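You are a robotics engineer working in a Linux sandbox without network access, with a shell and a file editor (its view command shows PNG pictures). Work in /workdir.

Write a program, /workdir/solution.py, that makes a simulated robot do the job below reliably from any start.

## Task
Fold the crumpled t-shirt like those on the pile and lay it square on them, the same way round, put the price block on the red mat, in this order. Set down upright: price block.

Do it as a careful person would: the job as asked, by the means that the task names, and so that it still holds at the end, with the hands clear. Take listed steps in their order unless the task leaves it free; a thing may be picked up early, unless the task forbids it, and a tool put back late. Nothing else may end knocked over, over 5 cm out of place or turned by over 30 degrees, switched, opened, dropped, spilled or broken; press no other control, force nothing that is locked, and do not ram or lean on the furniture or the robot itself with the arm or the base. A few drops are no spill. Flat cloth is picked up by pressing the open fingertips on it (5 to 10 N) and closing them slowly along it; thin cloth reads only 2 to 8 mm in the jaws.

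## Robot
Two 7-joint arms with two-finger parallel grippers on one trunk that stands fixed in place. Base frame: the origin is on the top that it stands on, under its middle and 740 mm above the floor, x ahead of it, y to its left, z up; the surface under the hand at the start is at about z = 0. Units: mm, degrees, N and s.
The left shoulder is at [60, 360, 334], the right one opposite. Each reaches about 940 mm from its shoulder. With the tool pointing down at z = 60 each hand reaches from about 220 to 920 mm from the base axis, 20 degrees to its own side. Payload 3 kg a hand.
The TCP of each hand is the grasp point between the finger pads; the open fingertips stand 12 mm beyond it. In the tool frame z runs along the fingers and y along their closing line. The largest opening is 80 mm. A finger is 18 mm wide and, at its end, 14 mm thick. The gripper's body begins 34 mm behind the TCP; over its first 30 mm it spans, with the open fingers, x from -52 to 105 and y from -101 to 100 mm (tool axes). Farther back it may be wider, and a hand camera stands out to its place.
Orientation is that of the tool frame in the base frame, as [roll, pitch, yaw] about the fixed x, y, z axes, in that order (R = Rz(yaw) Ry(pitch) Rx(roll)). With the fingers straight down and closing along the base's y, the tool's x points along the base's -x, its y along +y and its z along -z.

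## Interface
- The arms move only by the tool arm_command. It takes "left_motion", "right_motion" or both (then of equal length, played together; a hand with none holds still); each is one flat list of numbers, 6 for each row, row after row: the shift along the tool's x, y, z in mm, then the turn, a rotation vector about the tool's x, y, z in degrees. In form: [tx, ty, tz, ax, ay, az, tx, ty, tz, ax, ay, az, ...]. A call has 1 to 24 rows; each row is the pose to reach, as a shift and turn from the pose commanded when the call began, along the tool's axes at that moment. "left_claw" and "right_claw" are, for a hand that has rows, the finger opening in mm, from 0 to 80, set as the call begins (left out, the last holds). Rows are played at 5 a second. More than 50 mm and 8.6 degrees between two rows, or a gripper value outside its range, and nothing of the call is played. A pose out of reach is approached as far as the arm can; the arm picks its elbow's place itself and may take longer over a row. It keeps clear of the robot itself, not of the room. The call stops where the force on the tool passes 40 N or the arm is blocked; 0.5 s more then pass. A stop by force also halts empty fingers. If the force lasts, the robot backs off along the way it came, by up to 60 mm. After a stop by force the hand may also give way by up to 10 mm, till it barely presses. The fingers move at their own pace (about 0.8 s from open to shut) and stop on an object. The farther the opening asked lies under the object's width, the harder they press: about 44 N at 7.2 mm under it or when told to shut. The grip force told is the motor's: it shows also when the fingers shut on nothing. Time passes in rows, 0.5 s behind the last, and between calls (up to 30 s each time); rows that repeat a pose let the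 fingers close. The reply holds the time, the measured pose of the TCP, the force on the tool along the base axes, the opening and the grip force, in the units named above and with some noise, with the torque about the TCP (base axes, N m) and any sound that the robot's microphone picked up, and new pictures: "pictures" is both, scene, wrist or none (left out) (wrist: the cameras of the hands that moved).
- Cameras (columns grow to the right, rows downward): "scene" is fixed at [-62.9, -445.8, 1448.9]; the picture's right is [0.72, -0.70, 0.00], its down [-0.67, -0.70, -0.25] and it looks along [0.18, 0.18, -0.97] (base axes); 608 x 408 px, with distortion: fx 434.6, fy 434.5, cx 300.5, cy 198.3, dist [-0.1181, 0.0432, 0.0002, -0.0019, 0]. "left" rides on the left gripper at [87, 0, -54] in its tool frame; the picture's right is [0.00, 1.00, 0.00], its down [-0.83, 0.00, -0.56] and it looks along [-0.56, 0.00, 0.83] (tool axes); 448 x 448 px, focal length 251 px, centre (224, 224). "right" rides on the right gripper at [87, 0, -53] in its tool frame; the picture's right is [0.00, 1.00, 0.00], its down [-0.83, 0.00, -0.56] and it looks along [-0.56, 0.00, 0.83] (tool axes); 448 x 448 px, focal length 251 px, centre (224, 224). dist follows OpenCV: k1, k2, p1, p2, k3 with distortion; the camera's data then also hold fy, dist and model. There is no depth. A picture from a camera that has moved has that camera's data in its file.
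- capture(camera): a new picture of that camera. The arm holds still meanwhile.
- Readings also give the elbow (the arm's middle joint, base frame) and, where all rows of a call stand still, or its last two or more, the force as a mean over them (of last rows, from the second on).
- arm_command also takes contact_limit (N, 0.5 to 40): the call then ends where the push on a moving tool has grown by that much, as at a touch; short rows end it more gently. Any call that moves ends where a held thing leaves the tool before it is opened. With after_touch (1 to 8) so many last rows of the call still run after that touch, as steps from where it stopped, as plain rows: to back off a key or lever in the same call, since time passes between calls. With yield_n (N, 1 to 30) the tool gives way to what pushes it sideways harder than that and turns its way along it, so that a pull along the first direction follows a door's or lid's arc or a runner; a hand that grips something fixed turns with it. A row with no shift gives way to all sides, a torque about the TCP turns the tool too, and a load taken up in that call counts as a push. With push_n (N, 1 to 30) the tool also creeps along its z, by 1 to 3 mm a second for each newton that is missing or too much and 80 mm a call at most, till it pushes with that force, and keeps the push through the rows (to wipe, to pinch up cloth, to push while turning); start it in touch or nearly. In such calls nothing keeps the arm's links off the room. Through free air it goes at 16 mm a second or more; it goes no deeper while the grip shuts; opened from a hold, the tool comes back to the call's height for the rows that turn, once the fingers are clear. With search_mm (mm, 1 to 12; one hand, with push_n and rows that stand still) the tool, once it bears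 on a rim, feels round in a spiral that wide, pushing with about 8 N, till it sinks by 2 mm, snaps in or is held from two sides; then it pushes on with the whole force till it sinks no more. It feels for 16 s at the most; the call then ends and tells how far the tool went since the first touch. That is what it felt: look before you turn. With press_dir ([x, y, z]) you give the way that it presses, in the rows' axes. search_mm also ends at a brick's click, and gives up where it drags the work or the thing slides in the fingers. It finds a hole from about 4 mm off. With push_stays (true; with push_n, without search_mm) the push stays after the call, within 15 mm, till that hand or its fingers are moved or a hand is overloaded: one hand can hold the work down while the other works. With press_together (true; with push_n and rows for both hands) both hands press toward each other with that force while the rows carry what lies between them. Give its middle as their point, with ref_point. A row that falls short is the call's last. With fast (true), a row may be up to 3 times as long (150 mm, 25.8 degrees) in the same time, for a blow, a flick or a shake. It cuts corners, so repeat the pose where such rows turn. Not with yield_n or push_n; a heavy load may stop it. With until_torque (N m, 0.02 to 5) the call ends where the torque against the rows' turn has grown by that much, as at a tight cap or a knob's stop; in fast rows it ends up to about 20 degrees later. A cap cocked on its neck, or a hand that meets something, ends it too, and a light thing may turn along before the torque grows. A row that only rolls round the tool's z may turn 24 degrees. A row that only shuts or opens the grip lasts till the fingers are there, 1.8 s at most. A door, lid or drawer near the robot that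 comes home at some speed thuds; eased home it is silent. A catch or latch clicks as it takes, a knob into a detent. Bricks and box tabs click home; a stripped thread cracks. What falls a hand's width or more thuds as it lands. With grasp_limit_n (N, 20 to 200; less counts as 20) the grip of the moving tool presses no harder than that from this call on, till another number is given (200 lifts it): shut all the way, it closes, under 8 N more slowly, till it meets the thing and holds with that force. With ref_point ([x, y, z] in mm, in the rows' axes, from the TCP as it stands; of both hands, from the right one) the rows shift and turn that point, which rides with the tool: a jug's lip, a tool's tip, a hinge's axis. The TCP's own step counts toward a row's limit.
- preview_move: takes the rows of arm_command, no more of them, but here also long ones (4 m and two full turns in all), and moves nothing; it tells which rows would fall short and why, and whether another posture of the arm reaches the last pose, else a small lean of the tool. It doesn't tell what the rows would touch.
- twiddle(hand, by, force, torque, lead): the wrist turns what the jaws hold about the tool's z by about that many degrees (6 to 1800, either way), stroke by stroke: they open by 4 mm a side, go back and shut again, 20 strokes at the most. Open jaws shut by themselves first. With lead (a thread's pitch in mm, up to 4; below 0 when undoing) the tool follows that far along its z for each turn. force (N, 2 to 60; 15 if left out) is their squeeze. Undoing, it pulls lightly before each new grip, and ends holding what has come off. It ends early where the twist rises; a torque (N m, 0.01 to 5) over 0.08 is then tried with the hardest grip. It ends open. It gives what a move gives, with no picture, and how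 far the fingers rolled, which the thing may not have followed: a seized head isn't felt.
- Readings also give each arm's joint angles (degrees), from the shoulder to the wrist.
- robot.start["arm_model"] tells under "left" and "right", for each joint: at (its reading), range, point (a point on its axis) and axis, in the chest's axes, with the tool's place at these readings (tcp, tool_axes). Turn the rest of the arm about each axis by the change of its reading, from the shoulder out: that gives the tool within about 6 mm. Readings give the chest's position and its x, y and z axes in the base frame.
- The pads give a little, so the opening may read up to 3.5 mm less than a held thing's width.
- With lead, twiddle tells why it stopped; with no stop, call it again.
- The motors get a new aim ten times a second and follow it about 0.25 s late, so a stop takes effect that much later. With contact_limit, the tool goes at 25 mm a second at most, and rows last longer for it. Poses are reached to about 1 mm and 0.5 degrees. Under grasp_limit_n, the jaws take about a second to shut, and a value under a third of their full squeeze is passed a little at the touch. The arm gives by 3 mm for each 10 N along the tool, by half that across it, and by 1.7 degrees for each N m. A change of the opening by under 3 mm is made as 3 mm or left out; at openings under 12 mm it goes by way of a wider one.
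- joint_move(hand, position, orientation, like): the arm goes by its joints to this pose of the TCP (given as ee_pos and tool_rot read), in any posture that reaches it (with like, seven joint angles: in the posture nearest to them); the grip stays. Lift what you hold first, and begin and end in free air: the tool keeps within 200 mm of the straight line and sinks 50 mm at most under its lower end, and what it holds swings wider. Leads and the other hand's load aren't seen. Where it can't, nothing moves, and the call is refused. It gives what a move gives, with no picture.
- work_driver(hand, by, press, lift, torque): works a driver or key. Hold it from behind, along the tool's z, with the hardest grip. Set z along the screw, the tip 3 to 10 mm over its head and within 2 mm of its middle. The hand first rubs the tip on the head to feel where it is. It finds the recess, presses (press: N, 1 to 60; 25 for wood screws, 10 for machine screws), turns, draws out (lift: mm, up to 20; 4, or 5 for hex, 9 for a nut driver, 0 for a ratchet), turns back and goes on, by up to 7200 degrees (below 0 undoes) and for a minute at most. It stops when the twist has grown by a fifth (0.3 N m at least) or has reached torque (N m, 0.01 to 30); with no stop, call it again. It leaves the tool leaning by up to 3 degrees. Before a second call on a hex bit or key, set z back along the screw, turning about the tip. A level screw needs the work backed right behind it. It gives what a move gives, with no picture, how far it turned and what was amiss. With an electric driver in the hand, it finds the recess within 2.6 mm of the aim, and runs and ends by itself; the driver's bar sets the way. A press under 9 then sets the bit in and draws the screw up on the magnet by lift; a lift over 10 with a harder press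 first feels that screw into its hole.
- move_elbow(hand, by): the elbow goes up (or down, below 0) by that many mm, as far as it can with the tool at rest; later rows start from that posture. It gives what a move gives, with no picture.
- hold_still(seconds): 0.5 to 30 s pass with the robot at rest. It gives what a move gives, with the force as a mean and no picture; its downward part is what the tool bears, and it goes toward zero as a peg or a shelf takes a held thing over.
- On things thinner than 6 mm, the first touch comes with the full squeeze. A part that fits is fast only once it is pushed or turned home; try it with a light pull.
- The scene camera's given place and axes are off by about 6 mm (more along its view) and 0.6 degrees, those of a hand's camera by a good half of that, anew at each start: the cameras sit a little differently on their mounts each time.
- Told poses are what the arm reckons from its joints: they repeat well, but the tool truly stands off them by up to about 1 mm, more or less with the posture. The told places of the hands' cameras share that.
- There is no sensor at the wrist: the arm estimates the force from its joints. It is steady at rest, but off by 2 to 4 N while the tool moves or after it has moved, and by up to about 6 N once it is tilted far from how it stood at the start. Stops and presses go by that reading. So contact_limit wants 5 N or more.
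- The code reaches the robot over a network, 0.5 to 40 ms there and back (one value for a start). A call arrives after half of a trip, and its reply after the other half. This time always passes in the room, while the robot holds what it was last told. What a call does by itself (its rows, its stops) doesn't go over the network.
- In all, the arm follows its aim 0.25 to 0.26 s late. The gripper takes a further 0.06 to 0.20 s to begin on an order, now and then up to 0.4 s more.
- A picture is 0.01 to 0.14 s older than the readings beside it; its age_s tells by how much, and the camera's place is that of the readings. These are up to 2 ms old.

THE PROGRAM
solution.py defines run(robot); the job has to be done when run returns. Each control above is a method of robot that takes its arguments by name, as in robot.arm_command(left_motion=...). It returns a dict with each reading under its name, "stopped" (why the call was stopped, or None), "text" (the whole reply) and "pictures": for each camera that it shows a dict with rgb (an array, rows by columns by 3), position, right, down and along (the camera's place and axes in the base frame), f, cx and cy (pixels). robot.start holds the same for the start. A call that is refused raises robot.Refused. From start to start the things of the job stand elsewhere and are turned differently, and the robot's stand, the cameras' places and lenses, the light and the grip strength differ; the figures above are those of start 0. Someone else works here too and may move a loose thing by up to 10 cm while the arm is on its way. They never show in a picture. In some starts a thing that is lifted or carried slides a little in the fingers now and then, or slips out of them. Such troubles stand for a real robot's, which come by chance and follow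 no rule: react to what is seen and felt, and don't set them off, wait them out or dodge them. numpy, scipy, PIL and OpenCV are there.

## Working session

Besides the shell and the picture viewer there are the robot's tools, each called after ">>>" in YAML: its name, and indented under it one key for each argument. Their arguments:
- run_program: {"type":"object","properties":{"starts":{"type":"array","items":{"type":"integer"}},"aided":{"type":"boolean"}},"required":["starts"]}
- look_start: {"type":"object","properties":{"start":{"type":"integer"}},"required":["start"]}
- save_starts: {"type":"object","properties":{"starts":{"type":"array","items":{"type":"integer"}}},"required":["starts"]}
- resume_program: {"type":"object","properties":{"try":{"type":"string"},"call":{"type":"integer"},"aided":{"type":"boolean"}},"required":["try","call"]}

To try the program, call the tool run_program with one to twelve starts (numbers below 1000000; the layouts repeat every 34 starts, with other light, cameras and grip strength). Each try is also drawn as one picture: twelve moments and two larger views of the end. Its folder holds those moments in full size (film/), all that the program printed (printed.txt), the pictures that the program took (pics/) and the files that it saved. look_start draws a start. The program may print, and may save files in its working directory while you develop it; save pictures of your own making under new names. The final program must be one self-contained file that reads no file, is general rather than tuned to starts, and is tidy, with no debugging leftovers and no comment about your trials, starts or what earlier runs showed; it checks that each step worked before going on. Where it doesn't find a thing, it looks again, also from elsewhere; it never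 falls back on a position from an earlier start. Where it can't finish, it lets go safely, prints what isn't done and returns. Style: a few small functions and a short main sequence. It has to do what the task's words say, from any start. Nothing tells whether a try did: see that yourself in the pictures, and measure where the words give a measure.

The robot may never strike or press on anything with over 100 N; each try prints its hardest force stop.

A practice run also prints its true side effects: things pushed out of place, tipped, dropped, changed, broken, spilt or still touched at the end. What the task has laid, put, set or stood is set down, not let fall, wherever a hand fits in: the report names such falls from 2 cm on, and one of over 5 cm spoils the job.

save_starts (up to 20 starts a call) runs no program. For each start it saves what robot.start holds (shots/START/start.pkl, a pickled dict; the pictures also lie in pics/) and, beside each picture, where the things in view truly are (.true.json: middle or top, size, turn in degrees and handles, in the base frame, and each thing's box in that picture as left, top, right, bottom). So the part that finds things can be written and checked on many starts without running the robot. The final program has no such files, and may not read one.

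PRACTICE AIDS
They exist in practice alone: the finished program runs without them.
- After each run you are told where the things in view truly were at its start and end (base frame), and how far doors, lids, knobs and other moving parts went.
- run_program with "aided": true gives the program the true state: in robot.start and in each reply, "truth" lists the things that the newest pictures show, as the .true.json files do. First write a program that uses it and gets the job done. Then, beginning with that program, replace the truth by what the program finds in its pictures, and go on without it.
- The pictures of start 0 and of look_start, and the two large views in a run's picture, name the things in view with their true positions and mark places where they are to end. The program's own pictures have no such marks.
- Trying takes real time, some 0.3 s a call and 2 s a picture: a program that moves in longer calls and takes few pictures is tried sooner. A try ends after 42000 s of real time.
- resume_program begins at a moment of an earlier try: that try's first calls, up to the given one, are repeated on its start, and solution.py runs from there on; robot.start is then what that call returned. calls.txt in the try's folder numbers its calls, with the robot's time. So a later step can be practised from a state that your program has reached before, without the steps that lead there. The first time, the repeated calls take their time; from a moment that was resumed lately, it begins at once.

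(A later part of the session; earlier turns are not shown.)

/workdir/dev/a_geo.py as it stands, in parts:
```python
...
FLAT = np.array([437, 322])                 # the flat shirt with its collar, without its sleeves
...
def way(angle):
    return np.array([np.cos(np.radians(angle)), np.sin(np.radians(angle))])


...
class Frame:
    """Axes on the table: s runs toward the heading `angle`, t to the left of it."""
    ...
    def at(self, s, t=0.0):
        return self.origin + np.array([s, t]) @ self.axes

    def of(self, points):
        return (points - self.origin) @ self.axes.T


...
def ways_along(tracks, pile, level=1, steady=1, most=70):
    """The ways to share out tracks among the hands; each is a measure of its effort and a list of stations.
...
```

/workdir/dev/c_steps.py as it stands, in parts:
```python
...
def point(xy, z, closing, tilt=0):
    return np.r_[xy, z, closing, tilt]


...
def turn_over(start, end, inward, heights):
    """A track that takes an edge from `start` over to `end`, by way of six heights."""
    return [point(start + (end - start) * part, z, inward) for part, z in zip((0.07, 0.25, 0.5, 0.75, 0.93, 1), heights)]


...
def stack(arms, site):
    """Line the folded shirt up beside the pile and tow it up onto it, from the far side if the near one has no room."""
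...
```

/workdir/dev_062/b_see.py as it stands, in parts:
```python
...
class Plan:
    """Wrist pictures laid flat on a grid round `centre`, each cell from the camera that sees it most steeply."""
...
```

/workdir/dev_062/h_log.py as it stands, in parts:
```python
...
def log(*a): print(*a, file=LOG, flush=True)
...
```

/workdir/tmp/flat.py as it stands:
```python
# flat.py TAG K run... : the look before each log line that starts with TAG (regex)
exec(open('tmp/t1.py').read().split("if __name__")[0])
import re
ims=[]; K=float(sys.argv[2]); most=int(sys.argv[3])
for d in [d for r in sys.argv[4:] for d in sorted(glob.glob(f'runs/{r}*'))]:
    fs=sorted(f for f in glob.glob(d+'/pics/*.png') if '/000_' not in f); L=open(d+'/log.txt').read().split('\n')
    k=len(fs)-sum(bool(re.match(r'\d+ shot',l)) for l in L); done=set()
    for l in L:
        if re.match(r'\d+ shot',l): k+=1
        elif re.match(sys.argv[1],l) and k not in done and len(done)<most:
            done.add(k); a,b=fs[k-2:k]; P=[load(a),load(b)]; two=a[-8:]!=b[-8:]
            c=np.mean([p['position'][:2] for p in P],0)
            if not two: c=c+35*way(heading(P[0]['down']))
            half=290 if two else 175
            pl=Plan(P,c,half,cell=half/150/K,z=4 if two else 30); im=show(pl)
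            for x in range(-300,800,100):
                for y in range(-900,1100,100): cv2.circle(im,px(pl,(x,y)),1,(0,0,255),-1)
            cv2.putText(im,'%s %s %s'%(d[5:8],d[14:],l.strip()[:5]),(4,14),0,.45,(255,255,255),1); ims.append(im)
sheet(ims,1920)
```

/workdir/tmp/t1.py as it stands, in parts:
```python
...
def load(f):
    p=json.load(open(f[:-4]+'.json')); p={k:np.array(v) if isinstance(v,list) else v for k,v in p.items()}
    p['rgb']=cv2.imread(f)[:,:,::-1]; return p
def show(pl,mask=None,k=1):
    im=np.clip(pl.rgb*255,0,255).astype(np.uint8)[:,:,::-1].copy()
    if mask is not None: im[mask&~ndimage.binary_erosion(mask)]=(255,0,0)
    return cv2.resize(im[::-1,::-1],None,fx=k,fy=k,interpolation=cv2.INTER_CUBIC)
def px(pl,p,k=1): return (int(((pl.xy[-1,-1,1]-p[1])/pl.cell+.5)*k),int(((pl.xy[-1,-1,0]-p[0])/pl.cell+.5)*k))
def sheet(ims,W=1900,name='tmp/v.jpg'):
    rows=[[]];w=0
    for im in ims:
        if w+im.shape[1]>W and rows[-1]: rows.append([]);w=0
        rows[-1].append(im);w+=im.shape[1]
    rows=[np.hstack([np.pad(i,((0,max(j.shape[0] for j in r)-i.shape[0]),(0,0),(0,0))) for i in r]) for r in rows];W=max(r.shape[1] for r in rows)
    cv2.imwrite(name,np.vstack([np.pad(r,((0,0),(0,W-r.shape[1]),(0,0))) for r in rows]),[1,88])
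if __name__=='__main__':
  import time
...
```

```bash
cd /workdir; grep -n -A32 'square' runs/063_start225/log.txt | cut -c1-220 | head -60
```

```text
193:square [-109.  -99.] [108.  94.]
194-158 joi 0 l t=296.0 real=1407  l(330 640 480) F-1 o79.9 j-37,4,135,-8 r(330 -640 480) F-2 o79.8 j-37,0,135,-11
195-159 shot left [([[114, 533, 50], [114, 624, 50], [202, 560, 55], [201, 542, 50]], [86.0, 564.0, 43.0], 0.27, 80.0)]
196-160 shot right [([[114, 533, 50], [114, 624, 50], [202, 560, 55], [201, 542, 50]], [86.0, 564.0, 43.0], 0.27, 80.0)]
197-161 joi 0 l t=298.9 real=1410  l(330 230 450) F0 o79.9 j-45,1,140,-6 r(330 -640 480) F-2 o79.8 j-37,0,135,-11
198-162 joi 0 r t=301.6 real=1411  l(330 230 450) F0 o79.9 j-45,1,140,-6 r(330 -230 450) F-1 o79.8 j-44,1,140,-6
199-163 shot left [([[114, 533, 50], [114, 624, 50], [202, 560, 55], [201, 542, 50]], [86.0, 564.0, 43.0], 0.27, 80.0)]
200-164 shot right [([[114, 533, 50], [114, 624, 50], [202, 560, 55], [201, 542, 50]], [86.0, 564.0, 43.0], 0.27, 80.0)]
201-165 joi 0 l t=304.1 real=1414  l(446 556 240) F2 o79.9 j-3,-3,135,3 r(330 -230 450) F0 o79.8 j-44,1,140,-6
202-166 joi 0 r t=306.8 real=1415  l(447 556 240) F1 o79.9 j-3,-3,135,3 r(330 -640 480) F0 o79.8 j-37,0,134,-11
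203-167 shot left [([[114, 533, 50], [114, 624, 50], [202, 560, 55], [201, 542, 50]], [86.0, 564.0, 43.0], 0.27, 80.0)]
204-  find (110, 75, 3) [420. 534.] [('[424. 523.] 90.0', 108, 74)]
205-168 joi 0 l t=308.1 real=1417  l(411 698 240) F-1 o79.9 j4,0,124,2 r(331 -640 480) F0 o79.8 j-37,0,134,-11
206-169 shot left [([[114, 533, 50], [114, 624, 50], [202, 560, 55], [201, 542, 50]], [86.0, 564.0, 43.0], 0.27, 80.0)]
207-  find (60, 30, 34) [390. 671.] [('[391. 667.] 150.3', 62, 31)]
208-170 joi 0 l t=310.9 real=1420  l(417 651 199) F1 o79.9 j2,-17,136,-23 r(330 -640 480) F0 o79.8 j-37,0,134,-11
209-172 arm 3  t=312.0 real=1420  l(418 651 99) F1 o79.9 j16,-22,137,-21 r(330 -640 480) F-1 o79.8 j-37,0,134,-11
210-173 shot left [([[114, 533, 50], [114, 624, 50], [202, 560, 55], [201, 542, 50]], [86.0, 564.0, 43.0], 0.27, 80.0)]
211-hover [-2. -1.]
212-174 arm 5 contact_limit t=315.8 real=1423  l(391 666 25) F1 o79.9 j27,-22,138,-21 r(330 -640 480) F-1 o79.8 j-37,0,134,-11
213-175 arm 1 grasp_limit_n t=317.9 real=1425  l(391 666 25) F1 o30.0 j27,-22,138,-21 r(330 -640 480) F-1 o79.8 j-37,0,134,-11
214-trueblock (425.0, 533.0, -5.0)
215-176 arm 13  t=321.0 real=1427  l(424 509 45) F-1 o29.4 j17,-28,151,-67 r(330 -640 480) F-1 o79.8 j-37,0,134,-11
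216-trueblock (425.0, 533.0, -92.0)
217-177 arm 5 contact_limit t=322.3 real=1428 STOP row 4 (left hand): force changed by as much as was asked; the commande l(424 508 37) F0 o29.3 j19,-29,150,-69 r(330 -640 480) F-1 o79.8 j-37,0,134,-11
218-178 arm 1  t=323.5 real=1429  l(424 509 37) F0 o79.8 j19,-29,150,-70 r(330 -640 480) F-1 o79.8 j-37,0,134,-11
219-179 arm 5  t=325.0 real=1430  l(423 509 159) F0 o79.8 j-8,-26,157,-50 r(330 -640 480) F-1 o79.8 j-37,0,134,-11
220-180 joi 0 l t=327.5 real=1431  l(451 544 240) F0 o79.8 j-4,-9,135,2 r(330 -640 480) F-1 o79.8 j-37,0,134,-11
221-181 shot left [([[114, 533, 50], [114, 624, 50], [202, 560, 55], [201, 542, 50]], [86.0, 564.0, 43.0], 0.27, 80.0)]
222-  find (60, 30, 34) [424. 523.] [('[426. 534.] 83.2', 41, 35)]
223-182 joi 0 l t=328.3 real=1433  l(452 554 240) F0 o79.8 j-3,-10,134,2 r(330 -640 480) F-1 o79.8 j-37,0,134,-11
224-183 shot left [([[114, 533, 50], [114, 624, 50], [202, 560, 55], [201, 542, 50]], [86.0, 564.0, 43.0], 0.27, 80.0)]
225-  find (60, 30, 34) [426. 534.] [('[426. 533.] 83.7', 39, 35)]
```

```bash
cd /workdir; grep -H '^on mat' runs/0[3-6]*/log.txt | sed -E 's#runs/##;s#/log.txt:on mat##' | tr -s ' ' | tr '\n' ';' | cut -c1-5000; echo; grep -H 'FAILED move_block' runs/0[3-6]*/log.txt | sed -E 's#runs/##;s#/log.txt:##' | uniq | cut -c1-150; python3 tmp/land.py 063 062
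```

```text
031_start1 [-12. 1.];031_start18 [-0. 2.];031_start3 [-14. 0.];039_start1 [2. 2.];039_start4 [-1. 3.];042_start6 [1. 0.];045_start19 [ 0. -1.];045_start33 [-0. -2.];045_start5 [-2. -1.];045_start6 [-1. 1.];046_start35 [-0. 1.];046_start40 [-12. -1.];046_start41 [ 0. -1.];046_start49 [2. 0.];046_start51 [-0. 1.];049_start68 [-2. 1.];049_start70 [-1. 1.];049_start74 [0. 1.];049_start75 [-2. -0.];049_start89 [-17. 5.];049_start99 [-1. 1.];050_start104 [-2. -0.];050_start107 [ 1. -1.];050_start108 [-13. 0.];050_start109 [-0. -0.];050_start112 [1. 1.];050_start114 [16. -0.];050_start119 [0. 1.];050_start125 [14. 2.];050_start133 [-2. -0.];051_start104 [-1. -0.];051_start105 [-0. 1.];051_start107 [0. 1.];051_start108 [-14. -1.];051_start109 [-0. -3.];051_start111 [0. 1.];051_start112 [2. 2.];051_start114 [ 0. -1.];051_start119 [-0. 0.];051_start125 [14. 2.];051_start133 [0. 0.];051_start59 [ 1. -0.];052_start104 [-1. -0.];052_start107 [0. 0.];052_start109 [ 1. -1.];052_start111 [-1. 2.];052_start119 [-0. 0.];052_start133 [-0. -1.];052_start58 [ 1. -1.];052_start89 [9. 6.];053_start125 [14. 1.];053_start129 [-2. 2.];053_start130 [0. 0.];053_start134 [ 2. -1.];053_start135 [-0. -0.];053_start136 [-2. 2.];053_start139 [-2. -2.];053_start140 [-0. 1.];053_start142 [-0. 1.];053_start144 [-14. 1.];053_start147 [-15. -1.];054_start137 [-16. -0.];054_start138 [0. 1.];054_start141 [-0. 0.];054_start143 [ 0. -0.];054_start145 [0. 4.];054_start148 [13. 3.];054_start149 [2. 2.];054_start150 [ 0. -2.];054_start151 [1. 0.];054_start152 [-1. -0.];054_start154 [-1. -1.];055_start153 [-0. 0.];055_start155 [2. 1.];055_start157 [-2. 1.];055_start158 [0. 0.];055_start160 [-2. 2.];055_start161 [-0. 0.];055_start162 [-11. 1.];055_start165 [-0. -0.];055_start166 [-15. 1.];055_start167 [-1.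 2.];055_start181 [1. 2.];062_start172 [1. 1.];062_start175 [0. 0.];062_start177 [-1. -0.];062_start187 [0. 2.];062_start194 [ 1. -1.];062_start198 [-1. -0.];062_start202 [-0. -0.];062_start203 [2. 1.];063_start205 [0. 0.];063_start206 [-3. -0.];063_start209 [ 0. -1.];063_start214 [14. 2.];063_start216 [16. 1.];063_start227 [14. 2.];063_start231 [ 1. -1.];063_start235 [-4. 2.];063_start236 [-0. 0.];063_start237 [-0. -2.];

046_start35FAILED move_block the block has been moved
046_start49FAILED move_block the block has been moved
049_start70FAILED move_block the block is not in the jaws
050_start104FAILED move_block the block is not in the jaws
051_start107FAILED move_block the block is not in the jaws
052_start89FAILED move_block the block is not in the jaws
053_start139FAILED move_block the block has been moved
053_start144FAILED move_block an arm did not get there: stopped in row 13 (right hand): the held thing left the tool; the commanded pose is now the me
054_start141FAILED move_block the block is not in the jaws
054_start152FAILED move_block the block is not in the jaws
054_start154FAILED move_block the block has been moved
055_start153FAILED move_block the block has been moved
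063_start209FAILED move_block an arm did not get there: stopped in row 4 (left hand): the force on the tool changed by as much as was asked; the comma
063_start225FAILED move_block the block is not in sight
063_start231FAILED move_block the block has been moved
063 205 -153 [-80. -48.]   223x197 pre   0 prt -177 [-71   8] aim ['0', '0'] -> ang   0 c [-2  0] sq [-4  2] [205 184] pile 225x187
runs/063_start206 need at least one array to concatenate
063 209 -78 [  8. -54.] 6  237x196 pre   0 prt   7 [ 65 -19] aim ['0', '0'] -> ang  -2 c [ 9 14] sq [ 0 10] [213 197] pile 226x186
063 214 -97 [ -9. -64.] 6  220x216 pre   0 prt   3 [67  7] aim ['0', '0'] -> ang   0 c [-1  0] sq [ 2 -8] [204 201] pile 226x184
063 216 -102 [-13. -60.]   225x208 pre   0 prt   4 [65 -5] aim ['0', '0'] -> ang  -3 c [ 3 -2] sq [ 3 -6] [204 197] pile 224x183
063 225 -68 [ 16. -53.] 6  223x194 pre   1 prt   6 [ 63 -16] aim ['0', '0'] -> ang   1 c [ 11 -32] sq [ 0 -2] [217 193] pile 225x185
063 227 -77 [  8. -52.] 6  231x191 pre   0 prt   1 [68  2] aim ['0', '0'] -> ang   1 c [  2 -10] sq [-1  2] [208 189] pile 226x184
063 231 132 [-61.  66.] 6  264x196 pre   4 prt  -6 [52 12] aim ['0', '0'] -> ang   3 c [-3  6] sq [ -4 -10] [232 190] pile 225x185
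063 235 116 [-28.  54.] 6  226x195 pre   3 prt   0 [49 -4] aim ['0', '0'] -> ang   0 c [-19   3] sq [-3 -1] [206 196] pile 225x185
063 236 -93 [ -5. -59.] 6  220x206 pre   0 prt   5 [68 -8] aim ['0', '0'] -> ang  -3 c [ 9 -9] sq [ 6 -1] [203 198] pile 227x186
063 237 -87 [  0. -54.] 6  229x196 pre   1 prt   7 [ 71 -17] aim ['-4', '0'] -> ang  -3 c [  1 -45] sq [-8  0] [207 185] pile 225x186
062 172 132 [-60.  65.] 6  225x194 pre   0 prt   0 [49  3] aim ['0', '0'] -> ang  -1 c [-24  -7] sq [ -4 -10] [206 197] pile 225x184
062 175 -77 [  9. -55.] 6  230x199 pre  -1 prt   0 [67  1] aim ['0', '0'] -> ang   0 c [  7 -38] sq [ -6 -12] [213 204] pile 225x186
062 177 152 [-83.  46.] 5  230x194 pre   0 prt   3 [50 -8] aim ['0', '0'] -> ang   3 c [-16  -2] sq [ 2 -4] [215 191] pile 224x184
062 187 158 [-79.  33.] 5  222x196 pre   3 prt   1 [70 -4] aim ['0', '0'] -> ang   2 c [-2  2] sq [ 2 -4] [209 191] pile 224x183
062 194 152 [-77.  41.] 5  218x198 pre   1 prt  -1 [51 -1] aim ['6', '-8'] -> ang   2 c [-17 -10] sq [  6 -10] [209 199] pile 227x185
062 198 151 [-84.  47.] 5  232x215 pre   3 prt   2 [67 -6] aim ['0', '0'] -> ang   0 c [-5 -1] sq [-4 -5] [217 202] pile 224x183
062 202 -92 [ -3. -50.] 6  206x189 pre   0 prt   6 [56 -4] aim ['0', '0'] -> ang   0 c [ 3 -5] sq [ 8 -2] [213 185] pile 225x185
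062 203 -88 [ -0. -55.] 6  218x199 pre   0 prt   4 [67 -2] aim ['-6', '-4'] -> ang  -4 c [  5 -41] sq [-4 -4] [205 189] pile 228x189
```

```bash
cd /workdir; cat tmp/pk.py; cat tmp/fin.py
```

```text
# pk.py RUN.. : the packet right after the half fold
exec(open('tmp/t1.py').read().split("if __name__")[0])
import re
ims=[]
for d in [d for r in sys.argv[1:] for d in sorted(glob.glob(f'runs/{r}*'))]:
    L=open(d+'/log.txt').read().split('\n'); fs=sorted(f for f in glob.glob(d+'/pics/*.png') if '/000_' not in f); k=0; st=[]; n=0
    for l in L:
        if re.match(r'\d+ shot',l): k+=1
        if l.startswith('strip'): st.append(l.split()[-4:-2]+l.split()[-1:]); n=0
        m=re.match(r'folded \[ *(-?\d+)\. +(-?\d+)\.\] (-?[\d.]+) (\d+)x(\d+) top (\d+)',l)
        if m and st:
            n+=1
            if n==2:
                v=list(map(float,m.groups())); pl=Plan([load(f) for f in fs[k-2:k]],np.array(v[:2]),140,cell=1.17,z=v[5]-8); im=show(pl)
                cv2.putText(im,'%s %dx%d f%s,%s w%s'%(d[5:].replace('_start',' '),v[3],v[4],st[-2][0],st[-1][0],st[-1][2]),(2,12),0,.4,(255,255,255),1); ims.append(im); break
sheet(ims,1920)
# fin.py RUN : the packet before the pull and the stack after it, with the true pile drawn in
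exec(open('tmp/t1.py').read().split("if __name__")[0]); exec(open('tmp/lay.py').read().split("if __name__")[0])
import re
ims=[]
for d in [d for r in sys.argv[1:] for d in sorted(glob.glob(f'runs/{r}*'))]:
    L=open(d+'/log.txt').read().split('\n'); fs=sorted(f for f in glob.glob(d+'/pics/*.png') if '/000_' not in f); k=0; pile=None; drawn=False; last=None; neck=None
    for l in L:
        if re.match(r'\d+ shot',l):
            k+=1
            if '[([' in l: neck=eval(l[l.index('[(['):])[0]
        m=re.match(r'folded \[ *(-?\d+)\. +(-?\d+)\.\] (-?[\d.]+) (\d+)x(\d+) top (\d+)',l)
        if l.startswith('truepile'): pile=Frame(eval(l[8:])[:2],eval(l[8:])[2])
        if l.startswith("landing"):
            drawn=l; show_=[(last,20,None)] if last else []
        if m:
            v=list(map(float,m.groups())); last=(k,v)
            if pile is None:
                p=LAY[int(d.split('start')[1])%34].get('pile',v[:3]); pile=Frame(p[:2],p[2])
            if drawn:
                for (kk,v),z,pl_ in show_+[(last,52,pile)]:
                    P=[load(f) for f in fs[kk-2:kk]]; pl=Plan(P,np.array(v[:2]),165,cell=1.05,z=z); im=show(pl); txt='%s %dx%d'%(d[5:].replace('_start',' '),v[3],v[4])
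                    if pl_:
                        for e,c in ((0,(0,0,255)),(25,(255,0,0))): cv2.polylines(im,[np.int32([px(pl,pile.at(a*(114+e),b*(94+e))) for a,b in ((1,1),(1,-1),(-1,-1),(-1,1))])],True,c,1)
                        txt=drawn[:9]+(' neck %s hem %s'%(pile.of(np.array(neck[1][:2])).round().astype(int),pile.of(np.mean(neck[0][:2],0)[:2]).round().astype(int)) if neck else '')
                    cv2.putText(im,txt,(4,14),0,.45,(255,255,255),1); ims.append(im)
                show_=[]
sheet(ims,1920)
```

```bash
cd /workdir; cat > tmp/seq.py <<'E'
# seq.py RUN.. : every look at the packet from the half fold on, collar down
exec(open('tmp/t1.py').read().split("if __name__")[0])
import re
rows=[]; S=200
def upright(P,v,z,half=140,size=S):
    f=Frame(v[:2],v[2]); g=np.linspace(-half,half,size); xy=f.origin+np.stack(np.meshgrid(g,g,indexing='ij'),-1)@f.axes
    pl=Plan(P,np.array(v[:2]),200,cell=1.0,z=z); im=show(pl); q=np.array([px(pl,p) for p in [f.at(-half,-half),f.at(-half,half),f.at(half,-half)]],np.float32)
    return cv2.warpAffine(im,cv2.getAffineTransform(q,np.float32([(0,0),(size,0),(0,size)])),(size,size))
if __name__=='__main__':
  ims=[]
  for d in [d for r in sys.argv[1:] for d in sorted(glob.glob(f'runs/{r}*'))]:
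    L=open(d+'/log.txt').read().split('\n'); fs=sorted(f for f in glob.glob(d+'/pics/*.png') if '/000_' not in f); k=len(fs)-sum(bool(re.match(r'\d+ shot',l)) for l in L); on=k>0; n=0; tag=''; last=None
    for l in L:
        if re.match(r'\d+ shot',l): k+=1
        if l.startswith('strip'): on=True
        if l.startswith('draw'): tag='tow'+l.split()[1]
        m=re.match(r'folded \[ *(-?\d+)\. +(-?\d+)\.\] (-?[\d.]+) (\d+)x(\d+) top (\d+)',l)
        if m and on:
            v=list(map(float,m.groups()))
            if 30<v[5]<42 and not tag or last and norm(np.subtract(v[:2],last[:2]))<3: continue
            last=v; im=upright([load(f) for f in fs[k-2:k]],v,v[5]-8)
            cv2.putText(im,'%s %dx%d %s'%(d.split('start')[1] if n==0 else '',v[3],v[4],tag),(2,12),0,.45,(255,255,255),1); ims.append(im); n+=1; tag=''
  sheet(ims,2000)
E
python3 tmp/seq.py 063
```

```text
(no output)
```

View /workdir/tmp/v.jpg

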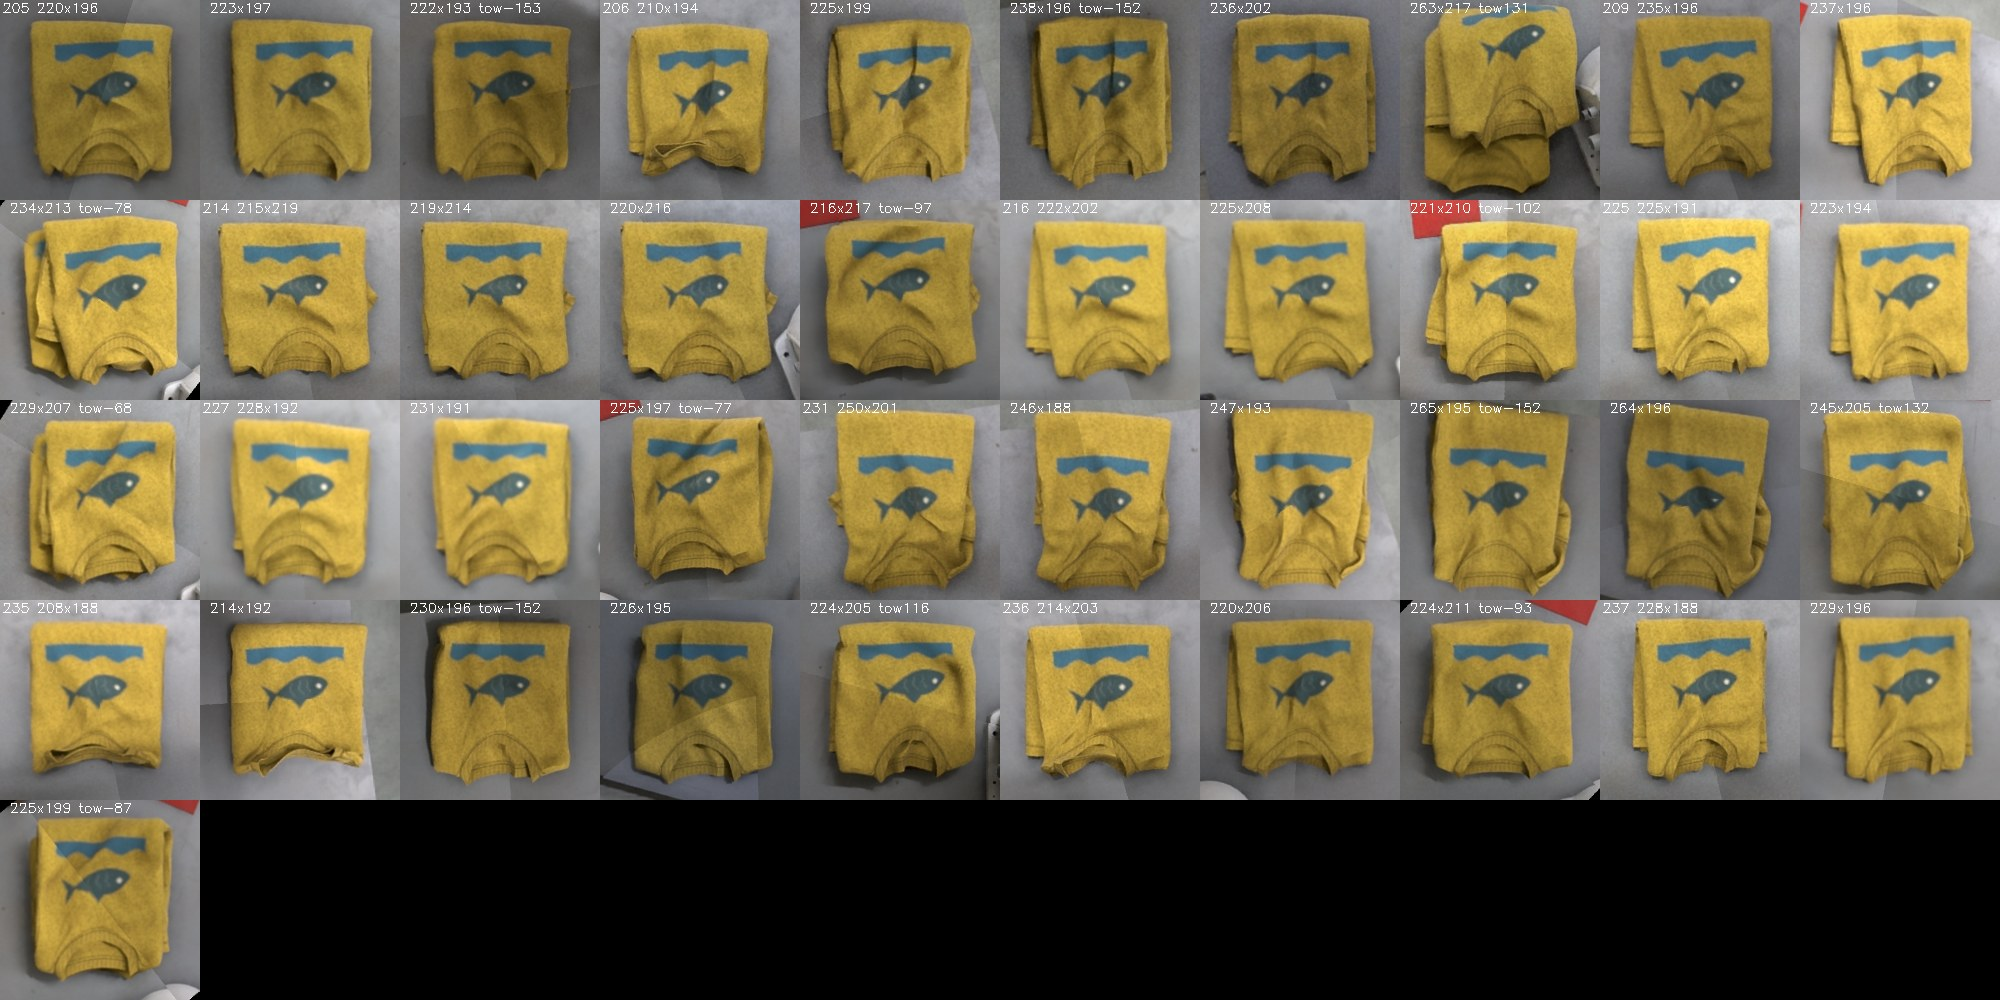

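```bash
cd /workdir; python3 tmp/flat.py '^strip|^  grip' 1.05 3 063_start209 063_start225 063_start216 063_start236 063_start205 063_start206; for s in 209 225 216 236 237 205 206 227 235 214; do echo $s $(grep -E '^strip|^  grip|^leans \[|^aside' runs/063_start$s/log.txt | head -8 | tr -s ' ' | cut -c1-70 | tr '\n' '|'); done
```

```text
209 grip 42 -136 -86 38| grip 326 -183 -86 59|aside [ 72. -118.] 1.0 [125. 360.]| grip 42 104 46 46| grip 326 199 46 103|strip [ 61. -115.] 0.5 431.0 428 46 79 w 164|strip [ 61. -115.] 0.5 431.0 423 42 -65 w 164|leans [-11, -5, -11, -5, -11, -5, -11, -5, -11, -5, -11, -6, -11, -6, |
225 grip 42 -134 -86 36| grip 326 -181 -86 57|aside [ 89. -116.] 1.0 [105. 370.]| grip 42 104 49 43| grip 326 195 49 98|strip [ 84. -123.] 2.0 445.0 433 38 66 w 166|strip [ 84. -123.] 2.0 445.0 424 38 -78 w 166|leans [-11, -5, -11, -5, -11, -5, -11, -5, -11, -5, -11, -6, -11, -6, |
216 grip 58 -128 -85 31| grip 326 -165 -85 42|aside [ 107. -147.] -1.0 [100. 370.]| grip 42 103 46 45| grip 326 194 46 99|strip [ 96. -144.] -1.0 446.0 433 38 68 w 176|strip [ 96. -144.] -1.0 446.0 421 38 -77 w 176|leans [-11, -6, -11, -6, -11, -6, -11, -6, -11, -7, -11, -7, -11, -7, |
236 grip 42 -136 -86 38| grip 302 -177 -86 54|aside [ 67. -116.] -1.5 [120. 360.]| grip 42 101 50 39| grip 326 195 50 97|strip [ 58. -108.] -2.5 440.0 428 46 76 w 186|strip [ 58. -108.] -2.5 440.0 419 38 -80 w 186|leans [-10, -8, -10, -8, -10, -8, -10, -8, -10, -8, -10, -8, -10, -9, |
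237 grip 42 -130 -86 32| grip 326 -175 -86 51|aside [ 97. -120.] 1.0 [100. 370.]| grip 42 103 47 43| grip 326 196 47 100|strip [ 87. -125.] 1.0 440.0 428 38 72 w 166|strip [ 87. -125.] 1.0 440.0 422 38 -72 w 166|leans [-11, -5, -11, -6, -11, -6, -12, -6, -12, -6, -11, -6, -11, -6, |
205 grip 42 -133 -86 35| grip 326 -184 -86 60|aside [584. 12.] 181.0 [ 60. 370.]| grip 42 102 51 39| grip 326 198 51 98|strip [587. 18.] 182.5 443.0 427 38 74 w 186|strip [587. 18.] 182.5 443.0 418 38 -82 w 186|leans [-1, -1, -1, -1, -1, -1, -1, 0, -1, 0, -1, 0, -1, 0, -1, 0, -1, |
206 grip 42 -135 -86 38| grip 326 -186 -86 62|aside [ 64. -118.] 0.5 [130. 370.]| grip 42 106 49 45| grip 326 182 49 89|strip [ 61. -120.] 2.0 433.0 429 44 64 w 174|strip [ 61. -120.] 2.0 433.0 418 38 -81 w 174|leans [-11, -5, -11, -5, -11, -5, -11, -5, -11, -6, -11, -6, -11, -6, |
227 grip 58 -129 -85 32| grip 314 -181 -85 58|aside [ 107. -185.] 0.5 [100. 370.]| grip 42 109 40 57| grip 320 204 40 109|strip [ 97. -188.] 2.0 442.0 436 38 61 w 170|strip [ 97. -188.] 2.0 442.0 420 38 -83 w 170|leans [-12, -5, -12, -5, -12, -5, -12, -5, -12, -5, -12, -6, -11, -6, |
235 grip 42 -136 -85 39| grip 326 -204 -85 80|aside [ 70. -120.] 2.0 [125. 365.]| grip 42 108 44 51| grip 326 201 44 105|strip [ 66. -126.] 1.5 432.0 427 50 75 w 182|strip [ 66. -126.] 1.5 432.0 415 42 -77 w 182|leans [-10, -6, -10, -7, -10, -7, -10, -7, -10, -7, -10, -7, -10, -7, |
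214 grip 54 -127 -86 30| grip 326 -156 -86 33|aside [ 109. -175.] -0.5 [ 95. 370.]| grip 42 105 48 45| grip 326 198 48 101|strip [ 97. -174.] 1.5 442.0 424 38 75 w 196|strip [ 97. -174.] 1.5 442.0 417 38 -91 w 196|leans [-9, -8, -9, -8, -9, -8, -9, -8, -9, -9, -9, -9, -9, -9, -9, -9,|
```

View /workdir/tmp/v.jpg

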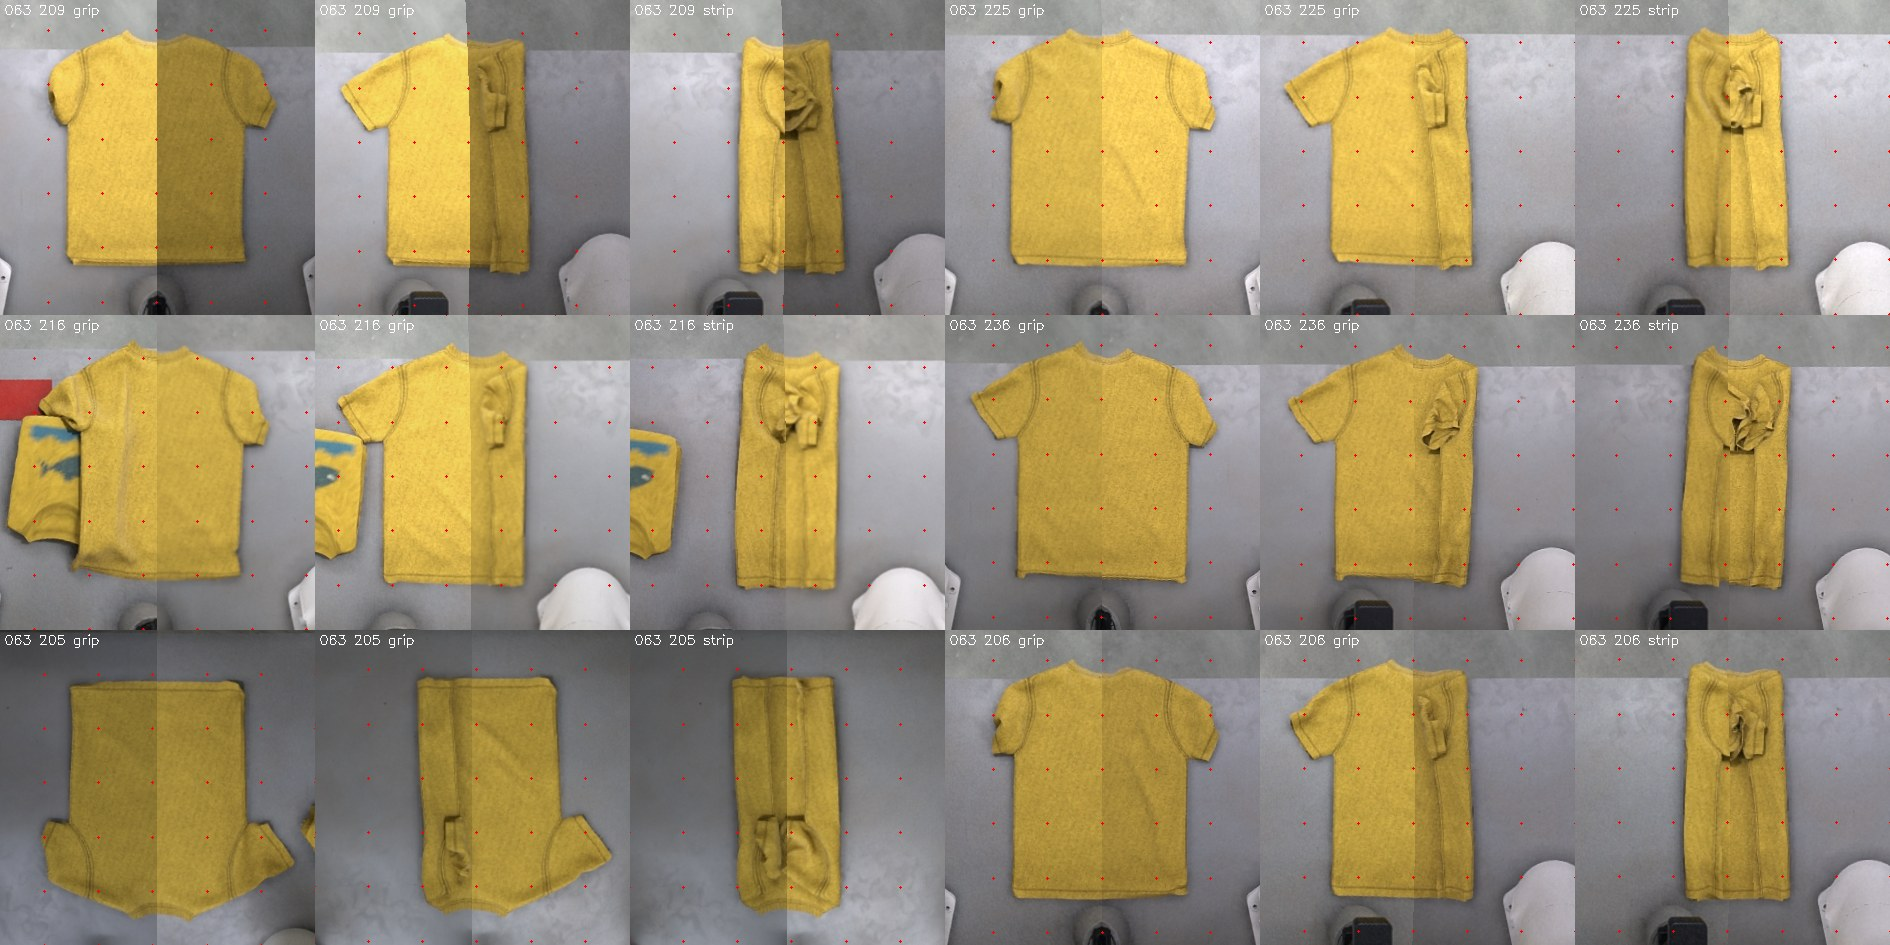

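```bash
cd /workdir; cat > tmp/hf2.py <<'E'
exec(open('tmp/t1.py').read().split("if __name__")[0])
import re
for d in [d for r in sys.argv[1:] for d in sorted(glob.glob(f'runs/{r}*'))]:
    L=open(d+'/log.txt').read().split('\n'); T=None; st=[]; before=None
    for l in L:
        if re.match(r'\d+ shot',l) and '[([' in l:
            T=eval(l[l.index('[(['):])[0]
            if len(st)==2:
                v=[list(map(float,re.findall(r'-?\d+\.?\d*',s))) for s in st]; f=Frame(v[0][:2],v[0][2])
                g=lambda T:(f.of(np.array(T[0])[:2,:2]),f.of(np.array(T[1][:2])))
                (h0,n0),(h1,n1)=g(before),g(T)
                print(d[5:].replace('_start',' '),'L%2d'%(int(d.split('start')[1])%34),'ang %5.1f'%v[0][2],'w',int(v[0][-1]),'mid %3d'%((v[0][-2]+v[1][-2])/2),'neck t %3d -> %3d'%(n0[1],n1[1]),'hem moves',(h1-h0).round().astype(int).tolist(),'neck-hem s %d'%(h1[:,0].mean()-n1[0]),'hem t',h0[:,1].round(), 'top off %d'%(n1[1]-(h1-h0)[:,1].mean()));break
        if l.startswith('strip'): st.append(l); before=T
E
python3 tmp/hf2.py 063 062 055
```

```text
063 205 L 1 ang 182.5 w 186 mid  -4 neck t  -3 ->   1 hem moves [[-8, -1], [-6, -4]] neck-hem s 28 hem t [-29.  43.] top off 3
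063 206 L 2 ang   2.0 w 174 mid  -8 neck t -12 ->   0 hem moves [[143, 10], [154, 1]] neck-hem s -14 hem t [-44.  45.] top off -5
063 209 L 5 ang   0.5 w 164 mid   7 neck t   9 ->   0 hem moves [[145, 35], [151, 7]] neck-hem s 40 hem t [-49.  52.] top off -19
063 214 L10 ang   1.5 w 196 mid  -8 neck t  -9 ->   0 hem moves [[99, 24], [110, -4]] neck-hem s 20 hem t [-51.  42.] top off -10
063 216 L12 ang  -1.0 w 176 mid  -4 neck t   4 ->  -4 hem moves [[111, 32], [125, 24]] neck-hem s 27 hem t [-42.  29.] top off -32
063 225 L21 ang   2.0 w 166 mid  -6 neck t  -8 ->  -3 hem moves [[118, 17], [127, 5]] neck-hem s 30 hem t [-43.  44.] top off -14
063 227 L23 ang   2.0 w 170 mid -11 neck t  -5 ->  13 hem moves [[111, 13], [113, 6]] neck-hem s 31 hem t [-45.  23.] top off 4
063 231 L27 ang   0.5 w 187 mid  -5 neck t   0 ->  15 hem moves [[236, 10], [251, 0]] neck-hem s 84 hem t [-43.  38.] top off 10
063 235 L31 ang   1.5 w 182 mid  -1 neck t   5 ->  12 hem moves [[140, 10], [146, 3]] neck-hem s -6 hem t [-34.  27.] top off 5
063 236 L32 ang  -2.5 w 186 mid  -2 neck t   9 ->  17 hem moves [[140, 25], [141, 17]] neck-hem s 7 hem t [-42.  46.] top off -3
063 237 L33 ang   1.0 w 166 mid   0 neck t   1 ->  -1 hem moves [[112, 7], [120, -4]] neck-hem s 27 hem t [-43.  44.] top off -3
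062 172 L 2 ang  -0.5 w 178 mid  -3 neck t   4 ->   5 hem moves [[141, 6], [145, 2]] neck-hem s 25 hem t [-33.  39.] top off 0
062 175 L 5 ang   1.0 w 186 mid -10 neck t  -3 ->   3 hem moves [[163, -5], [161, -20]] neck-hem s 41 hem t [-41.  44.] top off 15
062 177 L 7 ang  -1.0 w 174 mid   3 neck t   6 ->   7 hem moves [[140, 8], [145, -7]] neck-hem s 23 hem t [-56.  37.] top off 6
062 182 L12 ang   2.5 w 184 mid  -7 neck t   6 ->  12 hem moves [[102, 33], [113, 20]] neck-hem s 16 hem t [-43.  21.] top off -13
062 187 L17 ang   2.0 w 172 mid  -5 neck t  -5 -> -14 hem moves [[142, 17], [145, 5]] neck-hem s 25 hem t [-52.  39.] top off -25
062 194 L24 ang  -2.5 w 186 mid  14 neck t  18 ->   7 hem moves [[143, 9], [145, 3]] neck-hem s 8 hem t [-27.  49.] top off 0
062 198 L28 ang   0.0 w 174 mid   3 neck t   7 ->  -2 hem moves [[149, 30], [163, 22]] neck-hem s 37 hem t [-46.  36.] top off -29
062 201 L31 ang  -0.5 w 184 mid  -4 neck t   7 ->   6 hem moves [[144, 11], [147, -3]] neck-hem s 32 hem t [-41.  48.] top off 1
062 202 L32 ang   1.5 w 168 mid  -5 neck t   8 ->  13 hem moves [[140, 23], [141, 9]] neck-hem s -30 hem t [-35.  32.] top off -3
062 203 L33 ang   1.0 w 180 mid -10 neck t   1 ->  12 hem moves [[122, 20], [125, 3]] neck-hem s 22 hem t [-38.  46.] top off 0
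055 146 L10 ang   3.0 w 188 mid  -2 neck t  -8 -> -99 hem moves [[78, -14], [97, 3]] neck-hem s -22 hem t [-88.   4.] top off -93
055 153 L17 ang   0.5 w 186 mid  -4 neck t   1 ->   4 hem moves [[153, 8], [152, -6]] neck-hem s 6 hem t [-37.  34.] top off 3
055 155 L19 ang 181.5 w 188 mid  -5 neck t -13 -> -14 hem moves [[-15, 3], [-23, -10]] neck-hem s 20 hem t [-28.  25.] top off -10
055 157 L21 ang   0.0 w 168 mid   3 neck t  17 ->   6 hem moves [[99, 12], [110, 9]] neck-hem s -4 hem t [-42.  24.] top off -4
055 158 L22 ang 180.5 w 186 mid  -9 neck t  -2 ->   8 hem moves [[-6, 4], [-14, -9]] neck-hem s 20 hem t [-30.  42.] top off 10
055 160 L24 ang  -0.5 w 194 mid  -2 neck t   5 ->  -1 hem moves [[141, 21], [144, 4]] neck-hem s 41 hem t [-38.  36.] top off -14
055 161 L25 ang   3.0 w 186 mid  -4 neck t   0 ->   6 hem moves [[99, 19], [108, 12]] neck-hem s 32 hem t [-45.  24.] top off -9
055 162 L26 ang 182.0 w 192 mid  -6 neck t  -9 ->  -6 hem moves [[-4, 1], [-7, -5]] neck-hem s 32 hem t [-36.  42.] top off -4
055 165 L29 ang 183.0 w 177 mid  -5 neck t  -4 ->  -3 hem moves [[-11, 7], [-12, 0]] neck-hem s 21 hem t [-42.  22.] top off -6
055 166 L30 ang 183.0 w 194 mid  -6 neck t  -4 ->  -6 hem moves [[-4, 3], [-11, -4]] neck-hem s 40 hem t [-33.  39.] top off -5
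055 167 L31 ang  -2.0 w 179 mid  -7 neck t  14 ->  18 hem moves [[156, 13], [163, 4]] neck-hem s 18 hem t [-35.  41.] top off 9
055 181 L11 ang 181.5 w 198 mid   0 neck t -16 -> -19 hem moves [[-8, 1], [-2, 1]] neck-hem s 13 hem t [-41.  35.] top off -20
```

```bash
cd /workdir; cat tmp/t1.py | head -40; cat > tmp/k12.py <<'E'
exec(open('tmp/t1.py').read().split("if __name__")[0])
np.set_printoptions(suppress=True,linewidth=150)
def fs(hem,side,line,grips):
    inward, tracks = hem.angle - 90 * side, []
    for s, grip in grips:
        flap = abs(grip - line)
        laid = flap - 12 if s < FLAT[0] / 2 else min(flap - 38, 0.67 * flap)
        start, end = hem.at(s, grip), hem.at(s, line - side * np.clip(laid, 12, 105))
        heights = np.linspace(20, 28, 6) + min(flap, 130) * np.array([0.38, 0.65, 0.75, 0.65, 0.38, 0])
        tracks.append([point(hem.at(s, grip + 18 * side), 21, inward)] + turn_over(start, end, inward, heights))
    w=sorted(ways_along(tracks,None),key=first)[0]
    print('effort',round(w[0]),'inward',inward)
    for st in w[1]: print('  ',{h[0]:np.r_[p[:4],p[4:]@way(inward),p[4:]@way(inward+90)].round().astype(int).tolist() for h,p in st.items()})
fs(Frame((62,-125),0),1,46,[(42,104),(326,199)])
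fs(Frame((587,15),181),1,51,[(42,102),(326,198)])
E
python3 tmp/k12.py; grep -A14 'grip 326 199' runs/063_start209/log.txt | cut -c1-170
```

```text
import sys,json,glob
exec(open('dev/a_geo.py').read()); exec(open('dev/b_see.py').read())
def load(f):
    p=json.load(open(f[:-4]+'.json')); p={k:np.array(v) if isinstance(v,list) else v for k,v in p.items()}
    p['rgb']=cv2.imread(f)[:,:,::-1]; return p
def show(pl,mask=None,k=1):
    im=np.clip(pl.rgb*255,0,255).astype(np.uint8)[:,:,::-1].copy()
    if mask is not None: im[mask&~ndimage.binary_erosion(mask)]=(255,0,0)
    return cv2.resize(im[::-1,::-1],None,fx=k,fy=k,interpolation=cv2.INTER_CUBIC)
def px(pl,p,k=1): return (int(((pl.xy[-1,-1,1]-p[1])/pl.cell+.5)*k),int(((pl.xy[-1,-1,0]-p[0])/pl.cell+.5)*k))
def sheet(ims,W=1900,name='tmp/v.jpg'):
    rows=[[]];w=0
    for im in ims:
        if w+im.shape[1]>W and rows[-1]: rows.append([]);w=0
        rows[-1].append(im);w+=im.shape[1]
    rows=[np.hstack([np.pad(i,((0,max(j.shape[0] for j in r)-i.shape[0]),(0,0),(0,0))) for i in r]) for r in rows];W=max(r.shape[1] for r in rows)
    cv2.imwrite(name,np.vstack([np.pad(r,((0,0),(0,W-r.shape[1]),(0,0))) for r in rows]),[1,88])
if __name__=='__main__':
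  import time
  for f,d in (('011_start13/pics/021_left',80),('011_start14/pics/021_left',80),('011_start19/pics/021_left',80),('009_start14/pics/062_left',230),('009_start14/pics/079_left',230)):
    t=time.time(); pl=Plan([load('runs/'+f+'.png')],(400,0),350); m=pl.blobs(pl.cloth(),5000)[0]
    fr,w,fill=hem_frame(pl.xy[m],180,d,2); print(fr.origin.round(),fr.angle,round(w),round(fill,3),round(time.time()-t,2))
  grip 326 199 46 103
  ways [('l', 52, 10), ('l', 58, 10), ('l', 61, 10)] 
87 joi 0 l t=162.7 real=866  l(191 97 121) F2 o79.9 j-11,-1,167,-2 r(272 -264 400) F-1 o79.9 j-53,6,151,-9
88 joi 0 r t=165.8 real=868  l(191 97 121) F2 o79.9 j-11,-1,167,-2 r(407 121 121) F-1 o79.9 j30,13,109,11
90 arm 13  t=168.9 real=882  l(118 43 16) F6 o36.0 j17,16,162,38 r(408 121 15) F2 o36.2 j38,4,114,-3
91 arm 1  t=169.7 real=889  l(118 43 16) F6 o36.0 j17,16,162,38 r(408 121 15) F1 o36.0 j38,4,114,-3
92 arm 4  t=171.3 real=903  l(117 25 16) F3 o2.2 j18,14,160,28 r(407 103 15) F2 o2.4 j37,4,117,-3
leans 
93 arm 14  t=174.7 real=936  l(110 -79 27) F3 o2.2 j24,19,142,36 r(389 -154 27) F1 o2.4 j18,6,150,15
94 arm 6  t=176.8 real=959  l(124 -78 64) F0 o28.3 j17,16,143,35 r(396 -155 65) F0 o28.3 j12,5,151,13
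95 arm 5  t=178.4 real=966  l(193 -93 134) F1 o79.9 j7,8,144,13 r(396 -155 136) F-1 o79.9 j2,5,146,16
96 joi 0 r t=181.0 real=968  l(193 -93 134) F1 o79.9 j7,8,144,13 r(330 -640 480) F-1 o79.9 j-37,0,135,-11
97 joi 0 l t=183.9 real=970  l(272 35 400) F0 o79.9 j-26,2,134,-2 r(330 -640 480) F-3 o79.9 j-37,0,135,-11
98 joi 0 r t=186.6 real=971  l(272 35 400) F0 o79.9 j-26,2,134,-2 r(272 -264 400) F-1 o79.9 j-53,6,151,-9
99 shot left [([[76, -164, 31], [80, -63, 19], [384, -155, 35], [376, -130, 8]], [487.0, -102.0, -14.0], 0.52, 45.0)]Traceback (most recent call last):
  File "/workdir/tmp/k12.py", line 14, in <module>
    fs(Frame((62,-125),0),1,46,[(42,104),(326,199)])
    ~~^^^^^^^^^^^^^^^^^^^^^^^^^^^^^^^^^^^^^^^^^^^^^^
  File "/workdir/tmp/k12.py", line 10, in fs
    tracks.append([point(hem.at(s, grip + 18 * side), 21, inward)] + turn_over(start, end, inward, heights))
                   ^^^^^
NameError: name 'point' is not defined. Did you mean: 'print'?
```

```bash
cd /workdir; sed -i "1a exec(open('dev/c_steps.py').read()); log=lambda *a:None; why=lambda *a:''" tmp/k12.py; python3 tmp/k12.py
```

```text
effort 55 inward -90
   {'l': [104, -3, 21, -180, 0, -11], 'r': [388, 92, 21, 180, 0, -5]}
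   {'l': [104, -28, 42, -180, 4, -14], 'r': [388, 56, 69, 180, 0, -6]}
   {'l': [104, -47, 59, -180, 4, -18], 'r': [388, 10, 106, 180, 1, -9]}
   {'l': [104, -73, 67, -180, 2, -21], 'r': [388, -54, 121, 180, 1, -11]}
   {'l': [104, -99, 62, -180, -1, -20], 'r': [388, -118, 109, 180, 0, -11]}
   {'l': [104, -118, 48, -180, -2, -17], 'r': [388, -164, 76, 180, 0, -10]}
   {'l': [104, -125, 28, -180, -3, -15], 'r': [388, -182, 28, 180, 0, -9]}
effort 33 inward 91
   {'r': [547, -106, 21, 181, 0, 2], 'l': [265, -207, 21, -179, 0, -1]}
   {'r': [547, -81, 39, 181, 0, 3], 'l': [264, -171, 69, -179, 0, -2]}
   {'r': [546, -65, 55, 181, 0, 4], 'l': [263, -127, 106, -179, 0, -4]}
   {'r': [546, -43, 61, 181, 0, 3], 'l': [262, -66, 121, -179, 0, -4]}
   {'r': [546, -20, 58, 181, 0, 2], 'l': [261, -5, 109, -179, 0, -2]}
   {'r': [545, -4, 46, 181, 0, 1], 'l': [261, 40, 76, -179, 0, -2]}
   {'r': [545, 2, 28, 181, 0, 1], 'l': [260, 57, 28, -179, 0, -1]}
```

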